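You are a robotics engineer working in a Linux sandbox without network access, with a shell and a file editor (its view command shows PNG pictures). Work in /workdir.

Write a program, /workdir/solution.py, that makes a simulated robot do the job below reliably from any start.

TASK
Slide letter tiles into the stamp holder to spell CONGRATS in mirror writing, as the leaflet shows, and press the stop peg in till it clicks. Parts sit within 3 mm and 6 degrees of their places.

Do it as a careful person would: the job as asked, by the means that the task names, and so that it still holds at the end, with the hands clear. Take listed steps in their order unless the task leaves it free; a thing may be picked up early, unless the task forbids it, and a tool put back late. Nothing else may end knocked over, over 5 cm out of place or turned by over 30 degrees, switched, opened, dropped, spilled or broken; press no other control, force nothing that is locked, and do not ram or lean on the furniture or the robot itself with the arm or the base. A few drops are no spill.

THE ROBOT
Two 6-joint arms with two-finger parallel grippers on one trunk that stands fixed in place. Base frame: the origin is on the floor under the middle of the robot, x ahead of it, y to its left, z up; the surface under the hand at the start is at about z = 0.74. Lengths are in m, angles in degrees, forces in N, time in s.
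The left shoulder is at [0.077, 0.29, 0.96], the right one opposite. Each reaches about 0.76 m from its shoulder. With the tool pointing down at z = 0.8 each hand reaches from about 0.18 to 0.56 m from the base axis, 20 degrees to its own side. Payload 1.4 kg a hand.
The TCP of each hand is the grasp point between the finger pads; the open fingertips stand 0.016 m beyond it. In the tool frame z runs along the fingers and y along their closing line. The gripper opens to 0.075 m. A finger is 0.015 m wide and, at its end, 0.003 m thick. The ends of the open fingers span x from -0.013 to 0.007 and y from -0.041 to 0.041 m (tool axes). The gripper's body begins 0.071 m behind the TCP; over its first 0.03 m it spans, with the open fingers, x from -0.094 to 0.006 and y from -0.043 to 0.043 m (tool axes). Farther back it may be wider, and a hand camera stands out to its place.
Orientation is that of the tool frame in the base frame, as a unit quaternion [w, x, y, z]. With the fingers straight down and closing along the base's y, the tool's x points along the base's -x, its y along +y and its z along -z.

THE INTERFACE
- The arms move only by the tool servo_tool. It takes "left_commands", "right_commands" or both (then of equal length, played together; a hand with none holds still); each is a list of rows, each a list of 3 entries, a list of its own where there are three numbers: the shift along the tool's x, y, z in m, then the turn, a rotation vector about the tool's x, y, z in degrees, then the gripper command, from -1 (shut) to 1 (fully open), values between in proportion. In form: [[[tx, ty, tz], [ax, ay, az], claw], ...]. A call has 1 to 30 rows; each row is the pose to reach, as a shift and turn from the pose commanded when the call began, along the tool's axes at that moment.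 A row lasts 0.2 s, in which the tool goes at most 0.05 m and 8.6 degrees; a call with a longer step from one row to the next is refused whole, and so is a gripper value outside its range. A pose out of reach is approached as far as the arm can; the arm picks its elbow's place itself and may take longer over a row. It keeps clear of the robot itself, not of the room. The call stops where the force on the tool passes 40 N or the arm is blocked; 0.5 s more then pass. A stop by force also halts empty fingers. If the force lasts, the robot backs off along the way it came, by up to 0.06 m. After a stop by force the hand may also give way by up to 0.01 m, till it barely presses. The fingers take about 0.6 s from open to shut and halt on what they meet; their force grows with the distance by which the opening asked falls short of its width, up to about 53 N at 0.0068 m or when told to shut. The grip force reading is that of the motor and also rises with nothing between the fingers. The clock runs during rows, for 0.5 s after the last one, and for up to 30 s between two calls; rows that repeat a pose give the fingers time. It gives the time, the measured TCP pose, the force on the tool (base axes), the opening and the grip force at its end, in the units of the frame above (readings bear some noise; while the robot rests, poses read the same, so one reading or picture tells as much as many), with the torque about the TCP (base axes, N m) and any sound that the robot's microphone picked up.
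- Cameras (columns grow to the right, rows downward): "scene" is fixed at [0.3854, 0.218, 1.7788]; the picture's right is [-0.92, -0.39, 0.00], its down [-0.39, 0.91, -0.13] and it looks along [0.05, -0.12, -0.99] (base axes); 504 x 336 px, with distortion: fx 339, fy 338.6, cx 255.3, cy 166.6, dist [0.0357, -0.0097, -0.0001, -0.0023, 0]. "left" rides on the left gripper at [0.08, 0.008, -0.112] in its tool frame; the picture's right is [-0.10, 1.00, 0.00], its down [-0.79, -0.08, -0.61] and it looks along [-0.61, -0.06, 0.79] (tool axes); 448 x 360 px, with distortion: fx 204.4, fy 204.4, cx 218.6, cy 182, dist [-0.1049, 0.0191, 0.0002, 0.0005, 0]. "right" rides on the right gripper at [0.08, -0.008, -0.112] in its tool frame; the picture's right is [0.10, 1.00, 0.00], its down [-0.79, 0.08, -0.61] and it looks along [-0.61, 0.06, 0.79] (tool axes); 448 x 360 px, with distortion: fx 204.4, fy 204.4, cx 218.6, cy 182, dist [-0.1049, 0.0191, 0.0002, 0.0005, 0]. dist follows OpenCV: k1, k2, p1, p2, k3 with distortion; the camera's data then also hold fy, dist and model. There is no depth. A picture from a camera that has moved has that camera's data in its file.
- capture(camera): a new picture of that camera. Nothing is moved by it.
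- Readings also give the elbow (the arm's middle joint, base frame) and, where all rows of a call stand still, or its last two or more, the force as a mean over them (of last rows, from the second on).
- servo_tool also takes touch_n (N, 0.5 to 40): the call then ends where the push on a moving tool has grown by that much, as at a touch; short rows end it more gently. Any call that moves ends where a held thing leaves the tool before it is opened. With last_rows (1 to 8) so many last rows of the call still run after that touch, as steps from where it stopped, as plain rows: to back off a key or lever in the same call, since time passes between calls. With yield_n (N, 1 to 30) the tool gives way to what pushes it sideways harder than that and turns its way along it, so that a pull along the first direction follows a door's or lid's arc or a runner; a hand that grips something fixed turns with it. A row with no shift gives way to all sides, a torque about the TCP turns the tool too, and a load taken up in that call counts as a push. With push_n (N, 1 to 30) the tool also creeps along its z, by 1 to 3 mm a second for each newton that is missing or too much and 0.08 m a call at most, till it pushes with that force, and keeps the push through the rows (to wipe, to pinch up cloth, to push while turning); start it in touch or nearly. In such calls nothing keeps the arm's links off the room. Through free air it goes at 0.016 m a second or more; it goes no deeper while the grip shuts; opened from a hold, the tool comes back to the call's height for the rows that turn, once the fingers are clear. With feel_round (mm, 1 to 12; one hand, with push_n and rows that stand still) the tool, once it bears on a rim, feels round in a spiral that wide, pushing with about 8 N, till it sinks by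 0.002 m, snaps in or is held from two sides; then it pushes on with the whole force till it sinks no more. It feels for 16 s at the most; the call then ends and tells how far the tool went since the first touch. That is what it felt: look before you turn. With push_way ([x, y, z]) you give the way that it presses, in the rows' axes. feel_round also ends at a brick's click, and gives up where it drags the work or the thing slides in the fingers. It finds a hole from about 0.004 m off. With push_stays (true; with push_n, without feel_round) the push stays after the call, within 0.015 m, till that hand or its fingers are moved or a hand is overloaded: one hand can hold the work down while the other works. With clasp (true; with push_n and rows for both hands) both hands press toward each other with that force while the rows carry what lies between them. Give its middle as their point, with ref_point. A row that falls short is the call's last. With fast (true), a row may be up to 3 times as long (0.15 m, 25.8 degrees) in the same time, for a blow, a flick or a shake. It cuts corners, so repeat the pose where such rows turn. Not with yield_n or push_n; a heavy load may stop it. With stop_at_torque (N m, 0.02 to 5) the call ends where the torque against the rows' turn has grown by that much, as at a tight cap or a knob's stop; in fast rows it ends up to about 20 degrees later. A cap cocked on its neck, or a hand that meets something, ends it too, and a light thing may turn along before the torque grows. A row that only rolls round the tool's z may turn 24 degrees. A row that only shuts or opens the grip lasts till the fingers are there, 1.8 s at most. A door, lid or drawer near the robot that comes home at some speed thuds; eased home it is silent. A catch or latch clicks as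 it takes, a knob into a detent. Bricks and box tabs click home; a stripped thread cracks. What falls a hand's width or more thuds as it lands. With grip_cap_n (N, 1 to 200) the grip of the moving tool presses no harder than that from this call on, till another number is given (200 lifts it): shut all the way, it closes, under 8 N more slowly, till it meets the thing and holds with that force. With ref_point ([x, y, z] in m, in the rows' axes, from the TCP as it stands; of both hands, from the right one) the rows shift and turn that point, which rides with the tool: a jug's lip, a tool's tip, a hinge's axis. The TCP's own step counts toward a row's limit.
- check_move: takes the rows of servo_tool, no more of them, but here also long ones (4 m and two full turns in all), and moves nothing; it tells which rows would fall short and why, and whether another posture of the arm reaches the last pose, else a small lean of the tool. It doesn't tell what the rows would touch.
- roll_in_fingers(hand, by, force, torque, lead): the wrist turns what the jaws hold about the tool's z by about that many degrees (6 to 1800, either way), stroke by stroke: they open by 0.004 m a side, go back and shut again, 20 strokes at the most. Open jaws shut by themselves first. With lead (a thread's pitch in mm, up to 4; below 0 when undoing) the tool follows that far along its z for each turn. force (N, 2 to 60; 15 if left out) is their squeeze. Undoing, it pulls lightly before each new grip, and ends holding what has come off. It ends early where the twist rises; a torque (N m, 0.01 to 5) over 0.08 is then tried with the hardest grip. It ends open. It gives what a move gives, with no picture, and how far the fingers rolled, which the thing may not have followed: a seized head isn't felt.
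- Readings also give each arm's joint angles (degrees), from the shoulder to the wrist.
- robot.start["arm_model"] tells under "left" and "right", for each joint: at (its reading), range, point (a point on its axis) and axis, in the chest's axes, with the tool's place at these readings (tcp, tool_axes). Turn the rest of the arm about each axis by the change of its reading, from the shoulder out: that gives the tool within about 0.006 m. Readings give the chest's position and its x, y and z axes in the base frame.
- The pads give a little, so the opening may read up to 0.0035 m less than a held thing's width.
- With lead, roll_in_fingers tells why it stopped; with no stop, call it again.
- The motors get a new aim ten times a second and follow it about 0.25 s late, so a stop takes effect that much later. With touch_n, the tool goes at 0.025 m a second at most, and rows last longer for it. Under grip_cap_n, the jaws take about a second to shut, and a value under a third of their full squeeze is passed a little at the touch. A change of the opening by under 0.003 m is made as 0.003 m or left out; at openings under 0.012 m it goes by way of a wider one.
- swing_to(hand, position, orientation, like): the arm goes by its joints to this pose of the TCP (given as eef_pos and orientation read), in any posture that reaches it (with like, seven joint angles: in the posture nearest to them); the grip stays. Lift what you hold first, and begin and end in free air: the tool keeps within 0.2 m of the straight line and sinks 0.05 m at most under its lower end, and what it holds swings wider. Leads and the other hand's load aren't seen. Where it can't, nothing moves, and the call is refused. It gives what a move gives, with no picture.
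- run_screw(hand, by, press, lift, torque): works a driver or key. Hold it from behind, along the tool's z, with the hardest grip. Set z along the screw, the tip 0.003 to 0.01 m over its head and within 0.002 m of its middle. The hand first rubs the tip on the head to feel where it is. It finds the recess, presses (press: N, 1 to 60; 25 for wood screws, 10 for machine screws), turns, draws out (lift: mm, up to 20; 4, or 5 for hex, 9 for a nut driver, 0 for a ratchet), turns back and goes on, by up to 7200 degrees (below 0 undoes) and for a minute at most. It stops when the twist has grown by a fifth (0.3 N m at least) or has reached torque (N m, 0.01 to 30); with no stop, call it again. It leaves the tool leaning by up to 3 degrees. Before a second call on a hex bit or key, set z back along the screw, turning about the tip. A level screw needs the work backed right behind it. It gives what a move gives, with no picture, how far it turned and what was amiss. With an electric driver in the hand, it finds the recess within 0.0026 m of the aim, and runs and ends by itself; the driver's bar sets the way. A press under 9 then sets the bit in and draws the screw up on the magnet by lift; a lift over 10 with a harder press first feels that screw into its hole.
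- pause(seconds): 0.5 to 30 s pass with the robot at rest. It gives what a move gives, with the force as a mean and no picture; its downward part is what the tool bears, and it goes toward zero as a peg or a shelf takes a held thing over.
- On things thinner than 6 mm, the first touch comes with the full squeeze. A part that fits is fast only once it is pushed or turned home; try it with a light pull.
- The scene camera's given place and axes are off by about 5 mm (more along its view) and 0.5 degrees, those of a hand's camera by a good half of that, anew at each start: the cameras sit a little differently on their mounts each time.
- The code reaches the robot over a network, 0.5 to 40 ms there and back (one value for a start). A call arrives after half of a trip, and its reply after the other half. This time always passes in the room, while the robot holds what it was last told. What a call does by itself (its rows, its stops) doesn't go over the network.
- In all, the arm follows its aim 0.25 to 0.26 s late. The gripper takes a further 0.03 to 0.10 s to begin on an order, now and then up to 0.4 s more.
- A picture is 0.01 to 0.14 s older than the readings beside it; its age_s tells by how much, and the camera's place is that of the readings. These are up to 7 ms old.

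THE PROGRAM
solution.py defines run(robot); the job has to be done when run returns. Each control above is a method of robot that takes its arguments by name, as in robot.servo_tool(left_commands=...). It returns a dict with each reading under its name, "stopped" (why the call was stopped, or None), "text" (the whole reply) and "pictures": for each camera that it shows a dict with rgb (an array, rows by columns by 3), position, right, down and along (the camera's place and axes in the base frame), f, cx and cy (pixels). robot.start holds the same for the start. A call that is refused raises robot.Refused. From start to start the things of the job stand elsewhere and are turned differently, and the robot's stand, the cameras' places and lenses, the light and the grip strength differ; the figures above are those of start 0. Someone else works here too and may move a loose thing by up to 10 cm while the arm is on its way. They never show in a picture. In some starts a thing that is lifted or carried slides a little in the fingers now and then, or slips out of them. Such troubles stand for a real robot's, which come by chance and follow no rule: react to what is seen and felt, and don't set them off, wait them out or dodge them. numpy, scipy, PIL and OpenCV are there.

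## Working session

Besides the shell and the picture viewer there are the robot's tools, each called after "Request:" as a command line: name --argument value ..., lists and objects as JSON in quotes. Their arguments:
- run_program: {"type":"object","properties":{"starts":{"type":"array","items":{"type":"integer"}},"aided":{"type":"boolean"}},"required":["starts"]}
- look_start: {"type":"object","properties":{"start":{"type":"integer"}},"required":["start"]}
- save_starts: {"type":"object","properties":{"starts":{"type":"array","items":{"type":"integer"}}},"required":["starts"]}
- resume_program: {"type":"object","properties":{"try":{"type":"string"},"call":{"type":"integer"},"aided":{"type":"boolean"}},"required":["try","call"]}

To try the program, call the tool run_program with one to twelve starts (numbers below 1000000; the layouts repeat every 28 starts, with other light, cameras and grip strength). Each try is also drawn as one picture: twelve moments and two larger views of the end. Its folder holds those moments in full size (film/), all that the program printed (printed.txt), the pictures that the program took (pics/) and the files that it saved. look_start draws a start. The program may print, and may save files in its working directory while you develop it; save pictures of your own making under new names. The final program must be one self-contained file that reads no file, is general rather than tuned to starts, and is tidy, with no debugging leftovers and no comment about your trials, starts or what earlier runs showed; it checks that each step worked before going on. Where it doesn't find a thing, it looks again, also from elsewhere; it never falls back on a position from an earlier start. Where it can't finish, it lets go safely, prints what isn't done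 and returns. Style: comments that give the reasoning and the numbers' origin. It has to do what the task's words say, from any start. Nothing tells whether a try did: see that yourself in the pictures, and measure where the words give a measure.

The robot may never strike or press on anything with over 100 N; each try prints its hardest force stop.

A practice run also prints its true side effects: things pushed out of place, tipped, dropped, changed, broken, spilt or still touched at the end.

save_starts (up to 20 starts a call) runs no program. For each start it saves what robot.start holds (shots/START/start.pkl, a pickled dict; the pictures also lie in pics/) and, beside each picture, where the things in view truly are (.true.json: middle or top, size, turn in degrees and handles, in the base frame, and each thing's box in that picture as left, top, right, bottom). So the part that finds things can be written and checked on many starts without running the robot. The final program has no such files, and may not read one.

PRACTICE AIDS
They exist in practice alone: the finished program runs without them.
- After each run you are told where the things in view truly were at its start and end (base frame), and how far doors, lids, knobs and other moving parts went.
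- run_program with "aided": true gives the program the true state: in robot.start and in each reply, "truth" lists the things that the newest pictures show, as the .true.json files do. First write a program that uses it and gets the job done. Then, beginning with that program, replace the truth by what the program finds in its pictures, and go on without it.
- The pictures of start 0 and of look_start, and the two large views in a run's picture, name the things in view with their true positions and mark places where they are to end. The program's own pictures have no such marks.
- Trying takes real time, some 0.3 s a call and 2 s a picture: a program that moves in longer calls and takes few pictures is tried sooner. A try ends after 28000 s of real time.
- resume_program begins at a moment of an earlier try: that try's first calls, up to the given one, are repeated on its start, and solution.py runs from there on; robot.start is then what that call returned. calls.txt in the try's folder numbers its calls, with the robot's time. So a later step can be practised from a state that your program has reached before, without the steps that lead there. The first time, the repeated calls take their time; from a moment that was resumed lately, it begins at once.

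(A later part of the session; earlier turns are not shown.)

```bash
cd /workdir && cat dev/parts/g_job.py
```

```text
# -------------------------------------------------------------------------- the job

# Views for the left hand (x, y, z, yaw, tilt, lean); the right one's mirror them. They keep
# high and near the robot, and turn the wrist every way, which brings out the arm's errors.
SURVEY = [(270, 190, 160, 0, -5, 0), (330, 170, 130, 70, 5, -15), (400, 130, 125, -5, 18, 0),
          (400, 60, 115, 60, 0, -22), (410, -10, 115, -115, 0, 22), (310, 80, 110, -30, -20, 0),
          (290, -30, 150, -75, 5, 5), (400, -50, 150, -30, 15, -15)]
SUBSETS = [list(some) for n in range(1, 5) for some in itertools.combinations(range(6), n)]
LEAST_STEP = np.array([0.15, 0.45, 0.45, 0.45, 0.45, 0.45])  # of a joint that breaks loose


class Job:
    def __init__(self, robot):
        self.robot, self.world = robot, World(robot.start)
        self.plan = Planner(self.world)
        self.arms = {hand: Arm(robot, hand) for hand in SIDE}
        self.picture, self.views = None, []
        self.done, self.lost, self.taken_from = set(), {}, {}
        self.holder_lost, self.upset, self.jammed = True, False, None
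        self.home, self.draws, self.fumbles = None, 0, 0

    # ---- moving

    def tool(self, arm):
        return self.world.tool(arm.hand, arm.q, arm.aim)

    def glide(self, arm, tool, step=10):
        arm.follow(self.plan.line(arm.hand, arm.q, tool, step))

    def rise(self, arm, height=28):
        self.glide(arm, raised(self.tool(arm), height))

    def travel(self, arm, tool):
        arm.follow(self.plan.route(arm.hand, arm.q, tool, max(arm.width, arm.opening)))

    def fold(self, arm, q):
        """Go straight by the joints; only for ways high above the table."""
        arm.follow(np.linspace(arm.q, q, int(np.abs(q - arm.q).max() / 5) + 3)[1:])

    def park(self, arm):
        """Fold an arm up over its own foot, out of the other's way."""
        if not arm.parked:
            q = np.array([10.0 * SIDE[arm.hand], -15, 85, 80, 0, 0])
            if self.plan.wall:
                self.travel(arm, self.world.tool(arm.hand, q))
            else:
                self.fold(arm, q)
            arm.swing(q)
            arm.parked = True

    def use(self, hand):
        self.park(self.arms["left" if hand == "right" else "right"])
        return self.arms[hand]

    def settle(self, arm, goal, point, tolerance):
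        """Nudge a frame that rides on the tool to the goal; tells whether it was there already.

        The joints stick and slip, so only those few are moved that help the most.
        """
        for nudges in range(8):
            miss = twist(inv(self.tool(arm) @ point) @ goal) / tolerance
            if np.abs(miss).max() < 1:
                break
            moves = jacobian(arm.hand, arm.q, point) / np.reshape(tolerance, (6, 1))
            steps = np.zeros((len(SUBSETS), 6))
            for step, some in zip(steps, SUBSETS):
                best = np.linalg.lstsq(moves[:, some], miss, rcond=None)[0]
                step[some] = np.sign(best) * np.maximum(np.abs(best), LEAST_STEP[some])
            scatter = (steps != 0) @ (LEAST_STEP / 3 * norm(moves.T)) ** 2
            arm.nudge(steps[np.argmin(norm(miss - steps @ moves.T) ** 2 + scatter)])
        return nudges == 0

    def flex(self, arm, point, force):
        """How far each joint's command must run ahead for a force (N) at a point of the tool."""
        moves = self.tool(arm)[:3, :3] @ jacobian(arm.hand, arm.q, frame(point))[:3]
        return np.degrees(force @ moves) / 1000 / STIFFNESS

    # ---- looking

    def snap(self, arm):
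        arm.rest()
        reply = self.robot.capture(camera=arm.hand)
        arm.listen(reply)
        self.picture = Picture(reply["pictures"][arm.hand], arm)
        self.views.append(View(reply["pictures"][arm.hand], arm))
        return self.world.update(self.picture)

    def confirm(self, arm, *names):
        """Take a picture, and make sure that it shows these things where they should be."""
        shares = self.snap(arm)
        for name in names:
            if shares.get(name, 0) <= SEEN:
                if name == "holder":
                    self.holder_lost = True
                elif self.world.carrier(name) != arm.hand:
                    self.lose(name, self.world.pose(name))
                raise Trouble(f"{name} is not where it should be")

    def lose(self, name, pose):
        self.plan.vacated.append(pose[:3, 3])
        self.lost[name] = len(self.views), pose[None, :2, 3]
        del self.world.places[name]

    def survey(self):
        """Look the table over with both hands, and find the holder and the wall."""
        world, plan, pictures = self.world, self.plan, []
        if "holder" in world.places:
            believed = world.pose("holder")
            world.shake("holder", 60, 20)
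        for hand, s in SIDE.items():
            arm = self.use(hand)
            arm.opening = 0
            self.park(arm)
            for view in SURVEY:  # after a failure, the views are varied
                change = min(plan.doubt, 1) * plan.random.uniform(-1, 1, 6) * (25, 25, 0, 15, 0, 0)
                x, y, z, yaw, tilt, lean = (view + change) * (1, s, 1, s, 1, s)
                self.fold(arm, backward(hand, hanging((x, y, z), yaw, tilt, lean), LOW[2]))
                self.snap(arm)
                pictures.append(self.picture)
        self.holder_lost = world.find_holder(pictures) < FOUND
        for picture in pictures:
            world.update(picture)
        plan.wall = world.find_wall(pictures, [*plan.ground(), (60, 380), (60, -380)])
        if self.holder_lost:
            raise Trouble("the holder was not found")
        if self.home is None or norm((world.pose("holder") - believed)[:3, 3]) > 20:
            self.home, self.draws = world.pose("holder"), 3

    def search(self, name):
        """Look, view by view, at what has not been seen well since the thing went missing."""
        world, plan = self.world, self.plan
        since, around = self.lost.get(name, (0, plan.ground()))
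        spots = combinations(range(135, 790, 30), range(-495, 500, 30), [10]).T
        weights = np.exp(-norm(spots[:, None, :2] - around).min(1) / 100)
        for _ in range(10):
            for view in self.views[since:]:
                tool = world.tool(view.hand, view.q, view.aim)
                weights *= 1 - plan.sight(view, tool[None], spots)[0]
            since = len(self.views)
            lenses = {view.hand: view for view in self.views}.values()
            choices = [plan.viewpoint(view, spots, weights) for view in lenses]
            _, hand, tool = max(choices, key=lambda choice: choice[0])
            arm = self.use(hand)
            self.travel(arm, tool)
            self.snap(arm)
            if not world.carrier(name) and world.find_in_holder(self.picture, name) < FOUND:
                del world.places[name]
            if world.carrier(name):
                return self.confirm(arm, name)
        self.lost[name] = since, plan.ground()
        raise Trouble(f"{name} was not found")

    # ---- handling

    def approach(self, arm, name, hold, back, point, opening):
        """Bring the hand to a pose on a thing, from a pose farther back; both in its frame.

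        The hand is aimed by this point of the thing. False if the thing has been moved.
        """
        world, plan = self.world, self.plan
        pose, point = world.pose(name), frame(point)
        blind = plan.blind(arm.hand, pose @ np.array([hold, back]), name).any()
        self.travel(arm, plan.overlook(arm.hand, arm.q, name) if blind else pose @ back)
        self.confirm(arm, name)
        now = world.pose(name) @ hold
        if (norm((now - pose @ hold)[:3, 3]) > 15
                or np.isinf(plan.cost(arm.hand, now[None], min(opening, NARROW), [name], 0))):
            return False
        if opening != arm.opening:
            arm.grip(opening)
        if blind:
            self.travel(arm, world.pose(name) @ back)
        rider = inv(hold) @ point
        self.settle(arm, world.pose(name) @ back @ rider, rider, (3, 3, 8, 3, 3, 4))
        self.glide(arm, world.pose(name) @ hold, 5)
        for _ in range(3):
            self.confirm(arm, *([] if blind or not opening else [name]))
            if self.settle(arm, world.pose(name) @ point, rider, (2, 2, 1.5, 2, 2, 3)):
                break
        return True

    def clasp(self, arm, name, hold, opening):
        """Bring the open hand down round a thing and shut it; False if the thing has been moved."""
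        arm.opening = opening
        if not self.approach(arm, name, hold, raised(hold, 30), (*hold[:2, 3], 0), opening):
            return False
        arm.grip(0)
        return True

    def draw(self, goal):
        """Draw the holder along the table by its flanks."""
        world, (hand, hold) = self.world, self.plan.haul(goal)
        arm = self.use(hand)
        if not self.clasp(arm, "holder", hold, FULL_WIDTH) or abs(arm.width - 2 * FLANK) > 6:
            raise Trouble("the fingers missed the holder")
        # It weighs about 17 N. With a third of that taken off, some 5 N make it slide.
        pose, pull = world.pose("holder"), 2
        hold, way = inv(pose) @ self.tool(arm), unit((goal - pose)[:3, 3])
        left = (goal - pose)[:3, 3] @ way
        while left > 5 and pull < 14:
            q = world.joints(hand, frame(-way * max(left - 10, 0)) @ goal @ hold)
            arm.bear(q, self.flex(arm, TIP * Z, pull * way + 6 * Z), 5 * (q - arm.q))
            pose = self.tool(arm) @ inv(hold)
            before, left = left, (goal - pose)[:3, 3] @ way
            pull += left > before - 4
        arm.relax()
        arm.grip(FULL_WIDTH)
        self.plan.vacated.extend(apply(world.pose("holder"), HOLDER.corners))
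        world.put("holder", frame((*pose[:2, 3], 0), heading(pose) * Z), flat(4, 2))
        self.rise(arm, 35)
        self.confirm(arm, "holder")
        if (goal - world.pose("holder"))[:3, 3] @ way > 25:
            raise Trouble("the holder did not come all the way")

    def make_handy(self):
        """If the holder stands too far off or too near the wall, draw it to a better place."""
        self.draws -= 1
        goal = self.plan.handier()
        if goal is not None:
            self.draw(goal)
        self.draws = 0

    def restore(self):
        """Bring the holder back, since nothing may end over 50 mm from where it stood."""
        way = (self.home - self.world.pose("holder"))[:3, 3]
        if norm(way) < 40:
            return self.done.add("holder")
        for short in (0, 15, 30):
            goal = frame(-short * unit(way)) @ self.home
            if self.plan.haul(goal):
                return self.draw(goal)
        raise Trouble("the holder cannot be put back")

    def take(self, name):
        """Pick a thing up; a tile that no grip can reach is dragged nearer instead."""
        world, plan = self.world, self.plan
        choice = plan.grip(name)
        if not choice and name == "peg":
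            raise Trouble("no grip can bring the peg to its hole")
        if not choice:
            return self.drag(name)
        arm, hold = self.use(choice[0]), choice[1]
        roomy = plan.clearance((world.pose(name) @ hold)[None], WIDE + 8, skip=[name])[0] > 3
        if not self.clasp(arm, name, hold, WIDE if roomy else NARROW):
            return None
        pose = world.pose(name)
        if not 17 < arm.width < 26:
            self.lose(name, pose)
            raise Trouble(f"the fingers missed {name}")
        if name == "peg":  # being round, it counts as square to the jaws
            pose = pose @ turn(Z, heading(inv(pose) @ self.tool(arm) @ turn(Y, 180)))
        plan.vacated.append(pose[:3, 3])
        if world.carrier(name) == "room":
            self.taken_from[name] = pose
        # The jaws centre it and square it up, about all but their closing line.
        local = inv(self.tool(arm)) @ pose
        local[1, 3] = 0
        local = local @ frame(rotation=np.degrees(np.cross(local[1, :3], np.round(local[1, :3]))))
        blind = plan.blind(arm.hand, self.tool(arm)[None], name)[0]
        world.put(name, local, np.full(6, 0.4), arm.hand)
        world.shake(name, 3 if blind else 1, 0.5)
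        self.fumbles = 0
        self.rise(arm)
        if not blind:
            self.confirm(arm, name)

    def drag(self, name):
        """Drag a tile by its top. Pressed near its rear edge, it does not tip."""
        world, way = self.world, self.plan.way_in(name)
        spot = world.pose(name)[:3, 3] + LETTER_Z * Z - 8 * unit(way)
        hand, tool = self.plan.poise(name, spot, way)
        arm, back = self.use(hand), inv(world.pose(name))
        arm.opening = WIDE  # shut fingers would hide it
        hover = back @ raised(tool, 6)
        if self.approach(arm, name, hover, back @ tool @ BACK, apply(back, spot[None])[0], 0):
            tool = raised(world.pose(name) @ hover, -6)
            q = world.joints(hand, tool)
            # Under 4 N, the joints' friction could lift the fingers off it.
            flex = self.flex(arm, TIP * Z, 2 * unit(way) - 4 * Z)
            arm.follow(np.vstack([np.linspace(arm.q, q, 5), np.linspace(q, q + flex, 12),
                                  self.plan.line(hand, q, frame(way) @ tool, 4) + flex]))
            self.rise(arm, 40)
            self.lose(name, frame(way) @ world.pose(name))
            arm.grip(WIDE)
            self.snap(arm)

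    def put_down(self, arm, name, pose):
        """Lower a held thing onto a pose in the room, and leave it there."""
        world = self.world
        self.glide(arm, raised(pose, -3) @ inv(world.local(name)), 5)
        now = world.pose(name, self.tool(arm))
        arm.grip(NARROW)
        world.put(name, frame((*now[:2, 3], pose[2, 3]), heading(now) * Z), flat(2, 2))
        self.rise(arm)

    def stand_down(self, arm, name):
        """Stand a held tile where the next grip can seat it."""
        pose = self.plan.stopover(arm.hand, name)
        self.travel(arm, raised(pose, 25) @ inv(self.world.local(name)))
        self.snap(arm)
        if self.plan.room_at(pose[None, :3, 3], [name])[0] > 26:  # nothing has turned up there
            self.put_down(arm, name, pose)
            self.confirm(arm, name)

    def seat(self, name):
        """Bring a held thing over its seat and put it in."""
        world, arm = self.world, self.use(self.world.carrier(name))
        costs = self.plan.seating(arm.hand, name, inv(world.local(name))[None], 0)
        if np.isinf(costs).all() or (self.fumbles >= 2 and name != "peg"):  # not with this grip
            return self.put_back(arm, name) if name == "peg" else self.stand_down(arm, name)
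        seat = self.plan.seats(name)[costs.argmin()]

        def goal(z, x=0):
            return world.pose("holder") @ frame((x, 0, z)) @ seat

        def tool(z, x=0):
            return goal(z, x) @ inv(world.local(name))

        # It is lined up 4 mm above the hole's rim, or the bay's walls. The knob passes
        # the last tile by under 2 mm, so it comes down a little farther off.
        above, aside, tolerance = ((PIN + 4, 4, (0.8, 0.8, 2, 1.5, 1.5, 10)) if name == "peg"
                                   else (8, 0, (2, 0.7, 2, 1.5, 1.5, 1.5)))
        self.travel(arm, tool(above + 22, aside))
        self.confirm(arm, "holder", name)
        for _ in range(3):
            self.glide(arm, tool(above, aside), 6)
            for _ in range(4):
                self.confirm(arm, "holder", name)
                if self.settle(arm, goal(above), world.local(name), tolerance):
                    break
            arm.clicked = False  # only a click from now on counts
            self.glide(arm, tool(PIN - 5 if name == "peg" else -2), 3)
            x, y, z = self.felt(arm, name)
            if name == "peg":
                if np.hypot(x - HOLE, y) < 2 and self.press(arm, name):
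                    return self.let_go(arm, name, seat, (0.2, 0.2, 1, 0, 0, 0))
                if self.felt(arm, name)[2] > FLOOR - 3:  # the pin stands beside the hole
                    world.touch(name, arm.hand, arm.q, arm.aim, FLOOR)
            elif z > WALL_TOP - 1:
                world.touch(name, arm.hand, arm.q, arm.aim, WALL_TOP)
            elif x < END - 2 and abs(y) < 3.5:
                pose = frame((x - SET_X) * X) @ seat
                return self.let_go(arm, name, pose, (1.5, 0.7, 0, 0, 0, 2))
        raise Trouble(f"{name} did not go into its seat")

    def felt(self, arm, name):
        """Look at a held thing that has touched the holder; gives its place there."""
        self.world.shake(name, 0.5, 0.5)
        self.world.shake("holder", 0.3, 0.2)
        self.confirm(arm, "holder", name)
        return (inv(self.world.pose("holder")) @ self.world.pose(name, self.tool(arm)))[:3, 3]

    def let_go(self, arm, name, pose, spread):
        """Leave a thing at a pose in the holder."""
        self.world.put(name, pose, spread, "holder")
        arm.grip(NARROW)
        self.rise(arm)
        self.confirm(arm, name)

    def press(self, arm, name):
        """Press the held peg down, ever harder, till it clicks; tells whether it did."""
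        q, flex = arm.q, self.flex(arm, self.world.local(name)[:3, 3], -Z)
        with contextlib.suppress(Trouble):  # at some 30 N the robot may call the arm blocked
            for force in range(6, 37, 3):
                arm.bear(q, force * flex, force * flex)
                if arm.clicked:
                    break
            arm.relax()
        return arm.clicked

    def slide(self, name):
        """Push a tile along the slot, up against the stop or the tile before it."""
        world = self.world
        hand, pusher = self.plan.push(name)
        arm = self.use(hand)

        def goal(x, z=0):
            return world.pose("holder") @ frame((x, 0, FLOOR + z))

        arm.opening = WIDE
        self.travel(arm, goal(world.local(name)[0, 3] + RUN_UP, 30) @ pusher)
        self.confirm(arm, "holder", name)
        arm.grip(0)
        x = world.local(name)[0, 3] + RUN_UP
        self.glide(arm, goal(x, 16) @ pusher, 6)
        self.settle(arm, goal(x, 16), inv(pusher), (3, 2.5, 4, 4, 4, 5))
        self.glide(arm, goal(x) @ pusher, 6)
        # The soft arm turns 25 mm into about 10 N, too little to shift the holder if
        # the tile jams; 18 mm past its place press it home.
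        before = np.inf
        while x < before - 3:
            self.glide(arm, goal(max(x - 25, PLACES[name] - 18)) @ pusher, 8)
            before, x = x, (inv(world.pose("holder")) @ self.tool(arm) @ inv(pusher))[0, 3]
        world.put(name, frame((max(x, PLACES[name]), 0, FLOOR)), (3, 0.5, 0, 0, 0, 1), "holder")
        world.shake("holder", 1, 0.5)
        self.glide(arm, goal(x + 6) @ pusher, 6)
        self.rise(arm, 35)
        arm.opening = WIDE
        self.travel(arm, self.plan.overlook(hand, arm.q, name))
        self.confirm(arm, "holder")
        world.find_in_holder(self.picture, name)
        self.confirm(arm, name)
        x = world.local(name)[0, 3]
        if x > LIP_END + HALF - 2:  # not yet under the lips, so it can be lifted out
            self.jammed = name
        if x > PLACES[name] + min(1.5 + self.plan.doubt, 3):
            raise Trouble(f"{name} stopped short of its place")
        # From now on its letter helps to place the holder.
        world.put(name, frame((PLACES[name], 0, FLOOR)), (0.5, 0.5, 0, 0, 0, 0.5), "holder")
        self.done.add(name)

    def recover(self):
        """Lift the working hand clear, and find out whether it still holds its thing."""
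        self.upset = False
        for arm in self.arms.values():
            if arm.parked:
                continue
            arm.rest()
            name = self.world.held(arm.hand)
            if name and not (arm.opening == 0 and 15 < arm.width < 34):
                self.lose(name, self.world.pose(name, self.tool(arm)))
            elif name:
                self.world.shake(name, 4, 10)
                self.fumbles += 1
            if not self.world.held(arm.hand) and arm.opening == 0 and arm.width > 5:
                arm.grip(min(arm.width + 16, FULL_WIDTH))
            self.rise(arm, np.clip(85 - self.tool(arm)[2, 3], 0, 45))
            arm.swing(arm.q)
            self.snap(arm)

    def put_back(self, arm, name):
        """Take a held thing back to where it stood."""
        self.travel(arm, raised(self.taken_from[name], 25) @ inv(self.world.local(name)))
        self.put_down(arm, name, self.taken_from[name])

    # ---- the order of things

    def clicked(self):
        return any(arm.clicked for arm in self.arms.values())

    def advance(self, name):
        """Take the next step towards having a thing in its place."""
        carrier = self.world.carrier(name)
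        if self.upset:
            self.recover()
        elif self.holder_lost:
            self.survey()
        elif name == "holder":
            self.restore()
        elif carrier in SIDE:
            self.seat(name)
        elif self.draws:
            self.make_handy()
        elif carrier is None:
            self.search(name)
        elif carrier == "holder" and name == "peg" and self.clicked():
            self.done.add(name)
        elif carrier == "room" or name in ("peg", self.jammed):
            self.jammed = None
            self.take(name)
        else:
            self.slide(name)

    def finish(self, name):
        """Work on a thing till it is in its place, or till eight steps have failed."""
        self.plan.doubt = 0
        for _ in range(40):
            try:
                self.advance(name)
            except Trouble as trouble:
                print(trouble)
                self.plan.doubt, self.upset = self.plan.doubt + 0.5, True
            if name in self.done or self.plan.doubt >= 4:
                break
        return name in self.done

    def run(self):
        """Go through the leaflet's steps. However they end, empty the hands and fold them away."""
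        parts = [*WORD, "peg"]
        if not all(self.finish(name) for name in parts):
            print("Not put in:", ", ".join(name for name in parts if name not in self.done))
        elif not self.finish("holder"):
            print("The holder is loaded, but not back where it stood")
        if self.upset:
            with contextlib.suppress(Trouble):
                self.recover()
        for hand in SIDE:
            with contextlib.suppress(Trouble):
                if self.world.held(hand):
                    self.put_back(self.use(hand), self.world.held(hand))
        for arm in self.arms.values():
            with contextlib.suppress(Trouble):
                self.park(arm)


def run(robot):
    Job(robot).run()
```

```bash
cd /workdir && cat dev/parts/e_plan.py
```

```text
# ------------------------------------------------------------------------- planning

NARROW, WIDE = 38, 54  # openings: 8 or 16 mm to spare on either side of a tile or the knob
SET_X = 104  # a tile is set down as near the bay's wide mouth as it stands safely
RUN_UP = 9  # the fingers come down this far behind a tile that they are to push
BACK = frame((0, 0, -35))  # the tool drawn back along its fingers
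MIDDLE = np.array([400, 0, 0])  # both arms reach this easily
# The plate that the arms stand on, their feet, and the points of a hand that the robot
# keeps clear of these; fitted to what check_move allows.
TRUNK = Solid(box(-200, 163, -600, 600, 50, 120),
              *(prism(arc(60, y, 60, 60), 100, 300) for y in (-300, 300)))
GUARD = np.vstack([ribs(FULL_WIDTH, 4), box(-93, 6, -63, 63, -70, -50),
                   box(-68, -20, -24, 24, -200, -100), box(72, 98, -10, 10, -132, -108)])
WRIST, WRIST_BULK = np.array([-TCP, -TCP - LINKS[4]]), 75  # its two motors, in tool axes


def trunk_gap(hand, q):
    """How far the robot itself takes a hand to be from its body; it goes by the readings."""
    return TRUNK.distance(apply(forward(hand, q), GUARD)).min(-1)


def raised(pose, height):
    return frame(np.multiply.outer(height, Z)) @ pose


def fingertips(yaw, tilt, lean, height):
    """Tool poses with the lowest part of the shut fingertips at this height over the origin."""
    poses = hanging((0, 0, 0), yaw, tilt, lean)
    corners = apply(poses, ribs(0, 2))
    lowest = corners[..., 2:] < corners[..., 2:].min(1, keepdims=True) + 0.5
    return frame(height * Z - (corners * lowest).sum(1) / lowest.sum(1)) @ poses


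def grips(name):
    """Tool poses, in a thing's frame, that hold it; and a cost, least when nearly upright.

    The fingertips stay 8.5 mm above its underside, which is 4 mm clear of the bay's walls.
    """
    yaws, xs, heights = {"peg": (range(0, 360, 15), [0], (PIN + 8.5, PIN + 12.5)),
                         "holder": ((0, 180), range(-80, 41, 20), [8.5])}.get(
                             name, (range(0, 360, 90), [0], [8.5]))
    yaw, tilt, x, height = combinations(yaws, range(-30, 51, 5), xs, heights)
    # The knob ends next to a tile, so the wedge of each finger is centred on it.
    shift = np.clip(2 - tilt / 10, -1, 2) * (name == "peg")
    poses = hanging(np.outer(x, X), yaw, tilt) @ frame(np.outer(shift, X) + (6 - TIP) * Z)
    lowest = apply(poses, finger(0))[..., 2].min(-1)
    cost = ((tilt - 5) / 35) ** 2 + np.abs(x) / 100 + (height - heights[0]) / 8
    return raised(poses, height - lowest), cost


def pushers():
    """Poses of the shut fingers against a tile's rear face, in its frame; and a cost.

    Side by side they push it squarely. Their tips ride just above the holder's lips. A
    flank that overhangs the tile bears on its top edge and tends to ride up over it.
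    """
    yaw, tilt, lean = combinations(range(0, 360, 15), range(-30, 46, 15), range(-30, 31, 15))
    poses = fingertips(yaw, tilt, lean, 8)
    x, y, z = np.moveaxis(apply(poses, ribs(0, 77)), -1, 0)
    tips = apply(poses, ribs(0, 2)[ribs(0, 2)[:, 2] == TIP])[..., 0].min(1)
    x[z > TILE_TOP] = np.inf
    front = x < x.min(1, keepdims=True) + 1
    poses[:, 0, 3] += HALF - x.min(1)
    poses[:, 1, 3] -= (y * front).sum(1) / front.sum(1)
    overhang = np.arctan2(np.maximum(tips - x.min(1), 0), TILE_TOP - 8)
    askew = 2 * np.sin(np.radians(yaw)) ** 2 + ((tilt - 5) / 45) ** 2 + (lean / 30) ** 2
    return poses, askew + 8 * np.sin(overhang) ** 2


PUSHERS = pushers()


class Trouble(Exception):
    """A step cannot be done, or did not go as planned."""


class Planner:
    """Chooses poses of a hand, by reach and by clearance from what the world holds.

    Costs share one scale: 3 at a joint's limit or an obstacle, 1 for 35 degrees of tilt,
    6 for having to stand a tile down and take it anew.
    """

    def __init__(self, world):
        self.world, self.vacated, self.block, self.wall = world, [], None, None
        self.random, self.doubt = np.random.default_rng(0), 0

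    def resting(self):
        """The poses of the things that no hand holds."""
        world = self.world
        return {name: world.pose(name) for name in world.places if world.carrier(name) not in SIDE}

    def obstacles(self, skip):
        things = self.resting()
        if self.world.carrier("peg") == "room":
            self.block = frame((*things["peg"][:2, 3], 0))
        solids = [(SOLIDS[name], pose) for name, pose in things.items() if name not in skip]
        return solids + [(BLOCK, self.block)] * (self.block is not None)

    def room_at(self, spots, skip):
        """How far spots on the table are from all things."""
        return np.min([solid.distance(apply(inv(pose), spots * (1, 1, 0) + 2 * Z))
                       for solid, pose in self.obstacles(skip)], 0)

    def ground(self):
        """Points of the table where things of the job stand or stood."""
        points = [apply(pose, SOLIDS[name].corners if name == "holder" else np.zeros((1, 3)))
                  for name, pose in self.resting().items()]
        return np.vstack(self.vacated + points)[:, :2]

    def beyond(self, points, robot=True):
        """How far points lie outside the area that these, and the robot's front, span."""
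        front = [(60, 300), (60, -300), (400, 130), (400, -130)] * robot
        fence = ConvexHull([*self.ground(), *front]).equations
        return (points[..., :2] @ fence[:, :2].T + fence[:, 2]).max(-1)

    def clearance(self, tools, width, held=None, skip=()):
        """The least gap between the hand, with what it holds, and anything else."""
        parts = [*gripper(width), CAMERA]
        if held:
            parts.append(apply(self.world.local(held), SOLIDS[held].corners))
        hand = Solid(*parts)
        points = apply(tools, hand.corners)
        # Outside that area stand the walls and the leaflet, which leans back by 20 degrees.
        gap = np.minimum(points[..., 2], 40 + 0.36 * points[..., 2] - self.beyond(points)).min(-1)
        out, wall = self.wall
        bulk = np.hstack([points @ out, apply(tools, WRIST) @ out + WRIST_BULK]).max(-1)
        gap = np.minimum(gap, wall - bulk)
        for solid, pose in self.obstacles(skip):
            local = inv(pose) @ tools
            near = norm(local[:, :2, 3]) < 300
            if near.any():
                gaps = (hand.distance(apply(inv(local[near]), solid.corners)),
                        solid.distance(apply(local[near], hand.corners)))
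                gap[near] = np.minimum(gap[near], np.hstack(gaps).min(-1))
        return gap

    def strain(self, hand, tools, spare=2):
        """How near to its limits the arm is at each pose; inf out of reach."""
        q = self.world.joints(hand, tools)
        short = norm(self.world.tool(hand, q)[..., :3, 3] - tools[..., :3, 3])
        least = np.minimum(slack(q), trunk_gap(hand, q) - 4)
        return np.where((least > spare) & (short < 1), 3 * np.exp(-np.abs(least) / 12), np.inf)

    def cost(self, hand, tools, width, skip, spare=2):
        """The same with the nearness of obstacles added; inf without that many mm to spare."""
        cost = self.strain(hand, tools, spare)
        reached = np.isfinite(cost)
        if reached.any():
            gap = self.clearance(tools[reached], width, skip=skip)
            cost[reached] += np.where(gap > spare, 3 * np.exp(-np.abs(gap) / 4), np.inf)
        return cost

    def blind(self, hand, tools, name):
        """From which of these poses the robot's plate hides a thing."""
        cameras = (tools @ self.world.lens(hand))[..., :3, 3]
        return PLATE.entry(self.world.pose(name)[:3, 3] + PINCH, cameras, 6) < 1

    def choose(self, costs):
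        """The hand and index of the least cost, or None. After failures, chance has a say."""
        costs = {hand: cost + self.doubt * self.random.random(cost.shape)
                 for hand, cost in costs.items()}
        hand = min(costs, key=lambda hand: costs[hand].min())
        return (hand, costs[hand].argmin()) if np.isfinite(costs[hand].min()) else None

    def line(self, hand, q, tool, step):
        """Joint angles that take the TCP straight to a pose; the joints share the turn evenly."""
        world = self.world
        start, end = world.tool(hand, q)[:3, 3], world.joints(hand, tool)
        n = int(max(norm(tool[:3, 3] - start) / step, np.abs(end - q).max() / step * 3.5)) + 1
        poses = world.tool(hand, np.linspace(q, end, n + 1)[1:])
        poses[:, :3, 3] = np.linspace(start, tool[:3, 3], n + 1)[1:]
        return np.clip(world.joints(hand, poses), LOW, HIGH)

    def route(self, hand, q, tool, width):
        """The lowest way up, across and down to a pose that keeps 14 mm clear, or else the best."""
        start, held, routes = self.world.tool(hand, q), self.world.held(hand), []
        for height, inwards in itertools.product((0, 70, 95, 130, 180), (0, 0.5)):
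            up, over = (raised(pose, max(0, height - pose[2, 3])) for pose in (start, tool))
            half = self.world.tool(hand, self.world.joints(hand, np.array([up, over])).mean(0))
            half[:3, 3] = (up + over)[:3, 3] / 2
            half[:2, 3] += inwards * (MIDDLE - half[:3, 3])[:2]
            legs = [q[None]]
            for pose in (up, half, over, tool):
                legs.append(self.line(hand, legs[-1][-1], pose, 20))
            across = np.vstack([legs[1][-1], *legs[2:4]])
            gap = self.clearance(self.world.tool(hand, across), width, held)
            gap = min(gap.min(), trunk_gap(hand, across).min())
            # Short waits at the corners keep them from being cut when the path is smoothed.
            path = [legs[1], [legs[1][-1]] * 2, *legs[2:4], [legs[3][-1]] * 2, legs[4]]
            routes.append((gap - height / 100 - inwards, np.vstack(path)))
            if gap > 14:
                break
        return max(routes, key=lambda route: route[0])[1]

    def seats(self, name):
        """Where a thing goes in, in the holder's frame, each way round that will do."""
        if name == "peg":
            return frame((HOLE, 0, FLOOR - PIN), np.outer(range(0, 360, 15), Z))
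        return frame((SET_X, 0, FLOOR), np.outer((0, 180) if name in REVERSIBLE else (0,), Z))

    def seating(self, hand, name, holds, spare=2):
        """The cost of seating a thing, each way round (rows), with each of these grips.

        A picture tells depth poorly, so the camera had better not look across the slot.
        """
        seats = self.seats(name)[:, None]
        sight = unit((seats @ holds @ self.world.lens(hand) - seats)[..., :3, 3])
        tools = (self.world.pose("holder") @ seats @ holds).reshape(-1, 4, 4)
        # With the round peg, most of these poses are the same.
        _, some, like = np.unique(tools.round(2) + 0, True, True, axis=0)
        costs = [self.cost(hand, tools[some], width, [name], spare) for width in (2 * HALF, NARROW)]
        return np.max(costs, 0)[like].reshape(sight.shape[:2]) + 2 * sight[..., 1] ** 2

    def grip(self, name):
        """The hand and grip to take a thing with, best one that can seat it too; or None."""
        holds, own = grips(name)
        tools, costs = self.world.pose(name) @ holds, {}
        above = raised(tools, 30)
        detour = np.inf if name == "peg" else 6  # the peg cannot be stood down on the way
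        for hand in SIDE:
            costs[hand] = own + self.cost(hand, tools, NARROW, [name])
            costs[hand] += np.minimum(self.seating(hand, name, holds).min(0), detour)
            costs[hand] += 4 * (self.blind(hand, tools, name) | self.blind(hand, above, name))
            costs[hand][np.isinf(self.strain(hand, above, -2))] = np.inf
        choice = self.choose(costs)
        return choice and (choice[0], holds[choice[1]])

    def stopover(self, hand, name):
        """Where to stand a held tile down so that the next grip can seat it."""
        holds, own = grips(name)
        x, y, yaw = self.random.uniform((200, -350, 0), (620, 350, 360), (6000, 3)).T
        poses = frame(np.transpose([x, y, 0 * x]), np.outer(yaw, Z))
        spots = poses[:, :3, 3]  # open fingers need 36 mm round a tile's middle
        poses = poses[(self.room_at(spots, [name]) > 36) & (self.beyond(spots, False) < 0)][:250]
        cost = self.cost(hand, poses @ inv(self.world.local(name)), NARROW, [name])
        later = {other: own + self.seating(other, name, holds).min(0) for other in SIDE}
        # All are ranked by reach alone, which is quick; the best of them by clearance too.
        tools = poses[:, None] @ holds
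        rough = [later[other] + self.strain(other, tools) for other in SIDE]
        best = np.argsort(cost + np.min(rough, (0, 2)))[:20]
        fine = [later[other] + self.cost(other, tools[best], NARROW, [name]) for other in SIDE]
        cost = cost[best] + np.min(fine, (0, 2))
        if np.isinf(cost).all():
            raise Trouble(f"no place was found to take {name} from anew")
        return poses[best[cost.argmin()]]

    def way_in(self, name):
        """The way to drag a tile towards the middle that crowds other things least."""
        place = self.world.pose(name)[:3, 3]
        angle, length = combinations(range(-75, 76, 15), (25, 45, 70, 95))
        ways = turn(Z, angle)[:, :3, :3] @ unit(MIDDLE - place) * length[:, None]
        room = self.room_at(place + np.linspace(ways / 4, ways, 7), [name])
        # Its foot sweeps 20 mm round its middle, and open fingers need 36 mm at the end.
        lacks = 23 - room.min(0), 36 - room[-1], self.beyond(place + ways, False) - 5
        crowding = (30, 3, 10) @ np.maximum(lacks, 0)
        return ways[np.argmin(norm(place + ways - MIDDLE) + crowding)]

    def poise(self, name, spot, way):
        """The hand, and its pose with the shut fingertips on a spot, that can go this way."""
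        yaw, tilt, lean = combinations(range(0, 360, 15), range(-40, 61, 10), range(-50, 51, 10))
        tools = frame(spot) @ fingertips(yaw, tilt, lean, 0)
        stations = [tools @ BACK, *(frame(t * way) @ tools for t in (0, 0.5, 1))]
        choice = self.choose({
            hand: np.max([self.cost(hand, poses, 0, [name]) for poses in stations], 0)
            + self.strain(hand, raised(tools, -20))  # pressing, the command lies that much lower
            + 3 * self.blind(hand, tools @ BACK, name) + (tilt**2 + lean**2) / 40**2
            for hand in SIDE})
        if not choice:
            raise Trouble(f"{name} is out of reach")
        return choice[0], tools[choice[1]]

    def overlook(self, hand, q, name):
        """A pose, not far from these joint angles, that shows a thing from steeply above."""
        spot = self.world.pose(name)[:3, 3] + PINCH
        yaw, tilt, lean, x, z = combinations(range(0, 360, 15), range(-30, 46, 15),
                                             range(-30, 31, 15), (0, 40), (65, 105))
        tools = hanging(spot, yaw, tilt, lean) @ frame(-np.transpose([x, 0 * x, z]))
        sight = (tools @ self.world.lens(hand))[:, :3, 3] - spot
        cost = self.cost(hand, tools, WIDE, []) + norm(self.world.joints(hand, tools) - q) / 60
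        cost += 6 * (1 - unit(sight)[:, 2]) + norm(sight) / 100
        choice = self.choose({hand: np.where(self.blind(hand, tools, name), np.inf, cost)})
        if not choice:
            raise Trouble(f"{name} cannot be looked at")
        return tools[choice[1]]

    def pushing(self, hand, holder, start, name, skip):
        """The cost of each pusher, for sliding a tile from this x to its place."""
        poses, own = PUSHERS
        ends = [holder @ frame((x, 0, FLOOR)) @ poses for x in (start + RUN_UP, PLACES[name] - 4)]
        return own + np.max([self.cost(hand, end, 0, skip) for end in ends], 0)

    def push(self, name):
        """The hand and pusher that slide a tile from where it is to its place."""
        holder, start = self.world.pose("holder"), self.world.local(name)[0, 3]
        choice = self.choose({hand: self.pushing(hand, holder, start, name, [name, "holder"])
                              for hand in SIDE})
        if not choice:
            raise Trouble(f"no hand can push {name} home")
        return choice[0], PUSHERS[0][choice[1]]

    def hardship(self, holder):
        """The cost of the hardest part of loading the holder, if it stood at this pose."""
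        skip = ["holder", *self.world.loaded()]
        costs = [min(self.pushing(hand, holder, SET_X, WORD[0], skip).min() for hand in SIDE)]
        for name in (WORD[-1], "peg"):
            holds, own = grips(name)
            tools = holder @ self.seats(name)[0] @ holds
            costs.append(min((own + self.cost(hand, tools, NARROW, skip)).min() for hand in SIDE))
        return max(costs)

    def haul(self, goal):
        """The hand and grip to draw the holder to a pose with; None if the way is not free."""
        now, (holds, own) = self.world.pose("holder"), grips("holder")
        skip = ["holder", *self.world.loaded()]
        others = np.vstack([apply(pose, solid.corners) for solid, pose in self.obstacles(skip)])
        way = frame(np.linspace(0, (goal - now)[:3, 3], 9)[1:]) @ now
        corners, (out, wall) = apply(goal, HOLDER.corners), self.wall
        # Towards the robot its end may go 60 mm past the outermost thing: at the worst it
        # then overhangs the table's edge by a quarter of its length.
        if (HOLDER.distance(apply(inv(way), others)).min() < 6 or (corners @ out).max() > wall - 5
                or self.beyond(corners).max() > 20 or self.beyond(corners, False).max() > 60):
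            return None
        stations = (now, ["holder"]), (way[3], skip), (goal, skip)
        choice = self.choose({
            hand: np.max([self.cost(hand, pose @ holds, FULL_WIDTH, some)
                          for pose, some in stations], 0) + own for hand in SIDE})
        return choice and (choice[0], holds[choice[1]])

    def handier(self):
        """A pose nearby where an awkward holder is much easier to load; or None."""
        now, best = self.world.pose("holder"), None
        least = min(self.hardship(now), 100) - 1.5
        for length, angle in itertools.product((35, 70, 105, 140), range(0, 360, 15)):
            goal = frame(length * turn(Z, angle)[:3, 0]) @ now
            if (least > 2.5 or best is not None) and self.haul(goal):
                cost = self.hardship(goal) + length / 150
                if cost < least:
                    least, best = cost, goal
        return best

    def sight(self, view, tools, spots):
        """The chance that a tile at each spot would be read from each of these tool poses."""
        lens = self.world.lens(view.hand)
        cameras, local = tools @ lens, apply(inv(tools), spots)
        chance = np.clip((view.detail(cameras[:, None], spots) - 0.25) / 0.25, 0, 0.9)
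        chance *= view.shows(apply(inv(lens), local), 25)
        chance[chance > 0] *= view.gripper.entry(lens[:3, 3], local[chance > 0], 10) > 1
        for row, camera in zip(chance, cameras):
            row[row > 0] *= PLATE.entry(camera[:3, 3], spots[row > 0], 6) > 1
        return chance

    def viewpoint(self, view, spots, weights):
        """The safe pose, of many drawn by chance, that shows most of these spots; and its worth."""
        hand = view.hand
        x, y, z, yaw, tilt, lean = self.random.uniform(
            (200, -400, 70, -110, -25, -25), (700, 400, 160, 110, 35, 25), (2000, 6)).T
        yaw += np.degrees(np.arctan2(y - shoulder(hand)[1], x))
        tools = hanging(np.transpose([x, y, z]), yaw, tilt, lean)
        tools = tools[(self.strain(hand, tools) < 1.5) & (self.beyond(tools[:, :3, 3]) < 20)]
        worth = np.concatenate([self.sight(view, some, spots) @ weights
                                for some in np.array_split(tools, 20)])
        best = np.argsort(-worth)[:100]
        worth = np.where(self.clearance(tools[best], WIDE) > 15, worth[best], -1)
        return worth.max(), hand, tools[best[worth.argmax()]]
```

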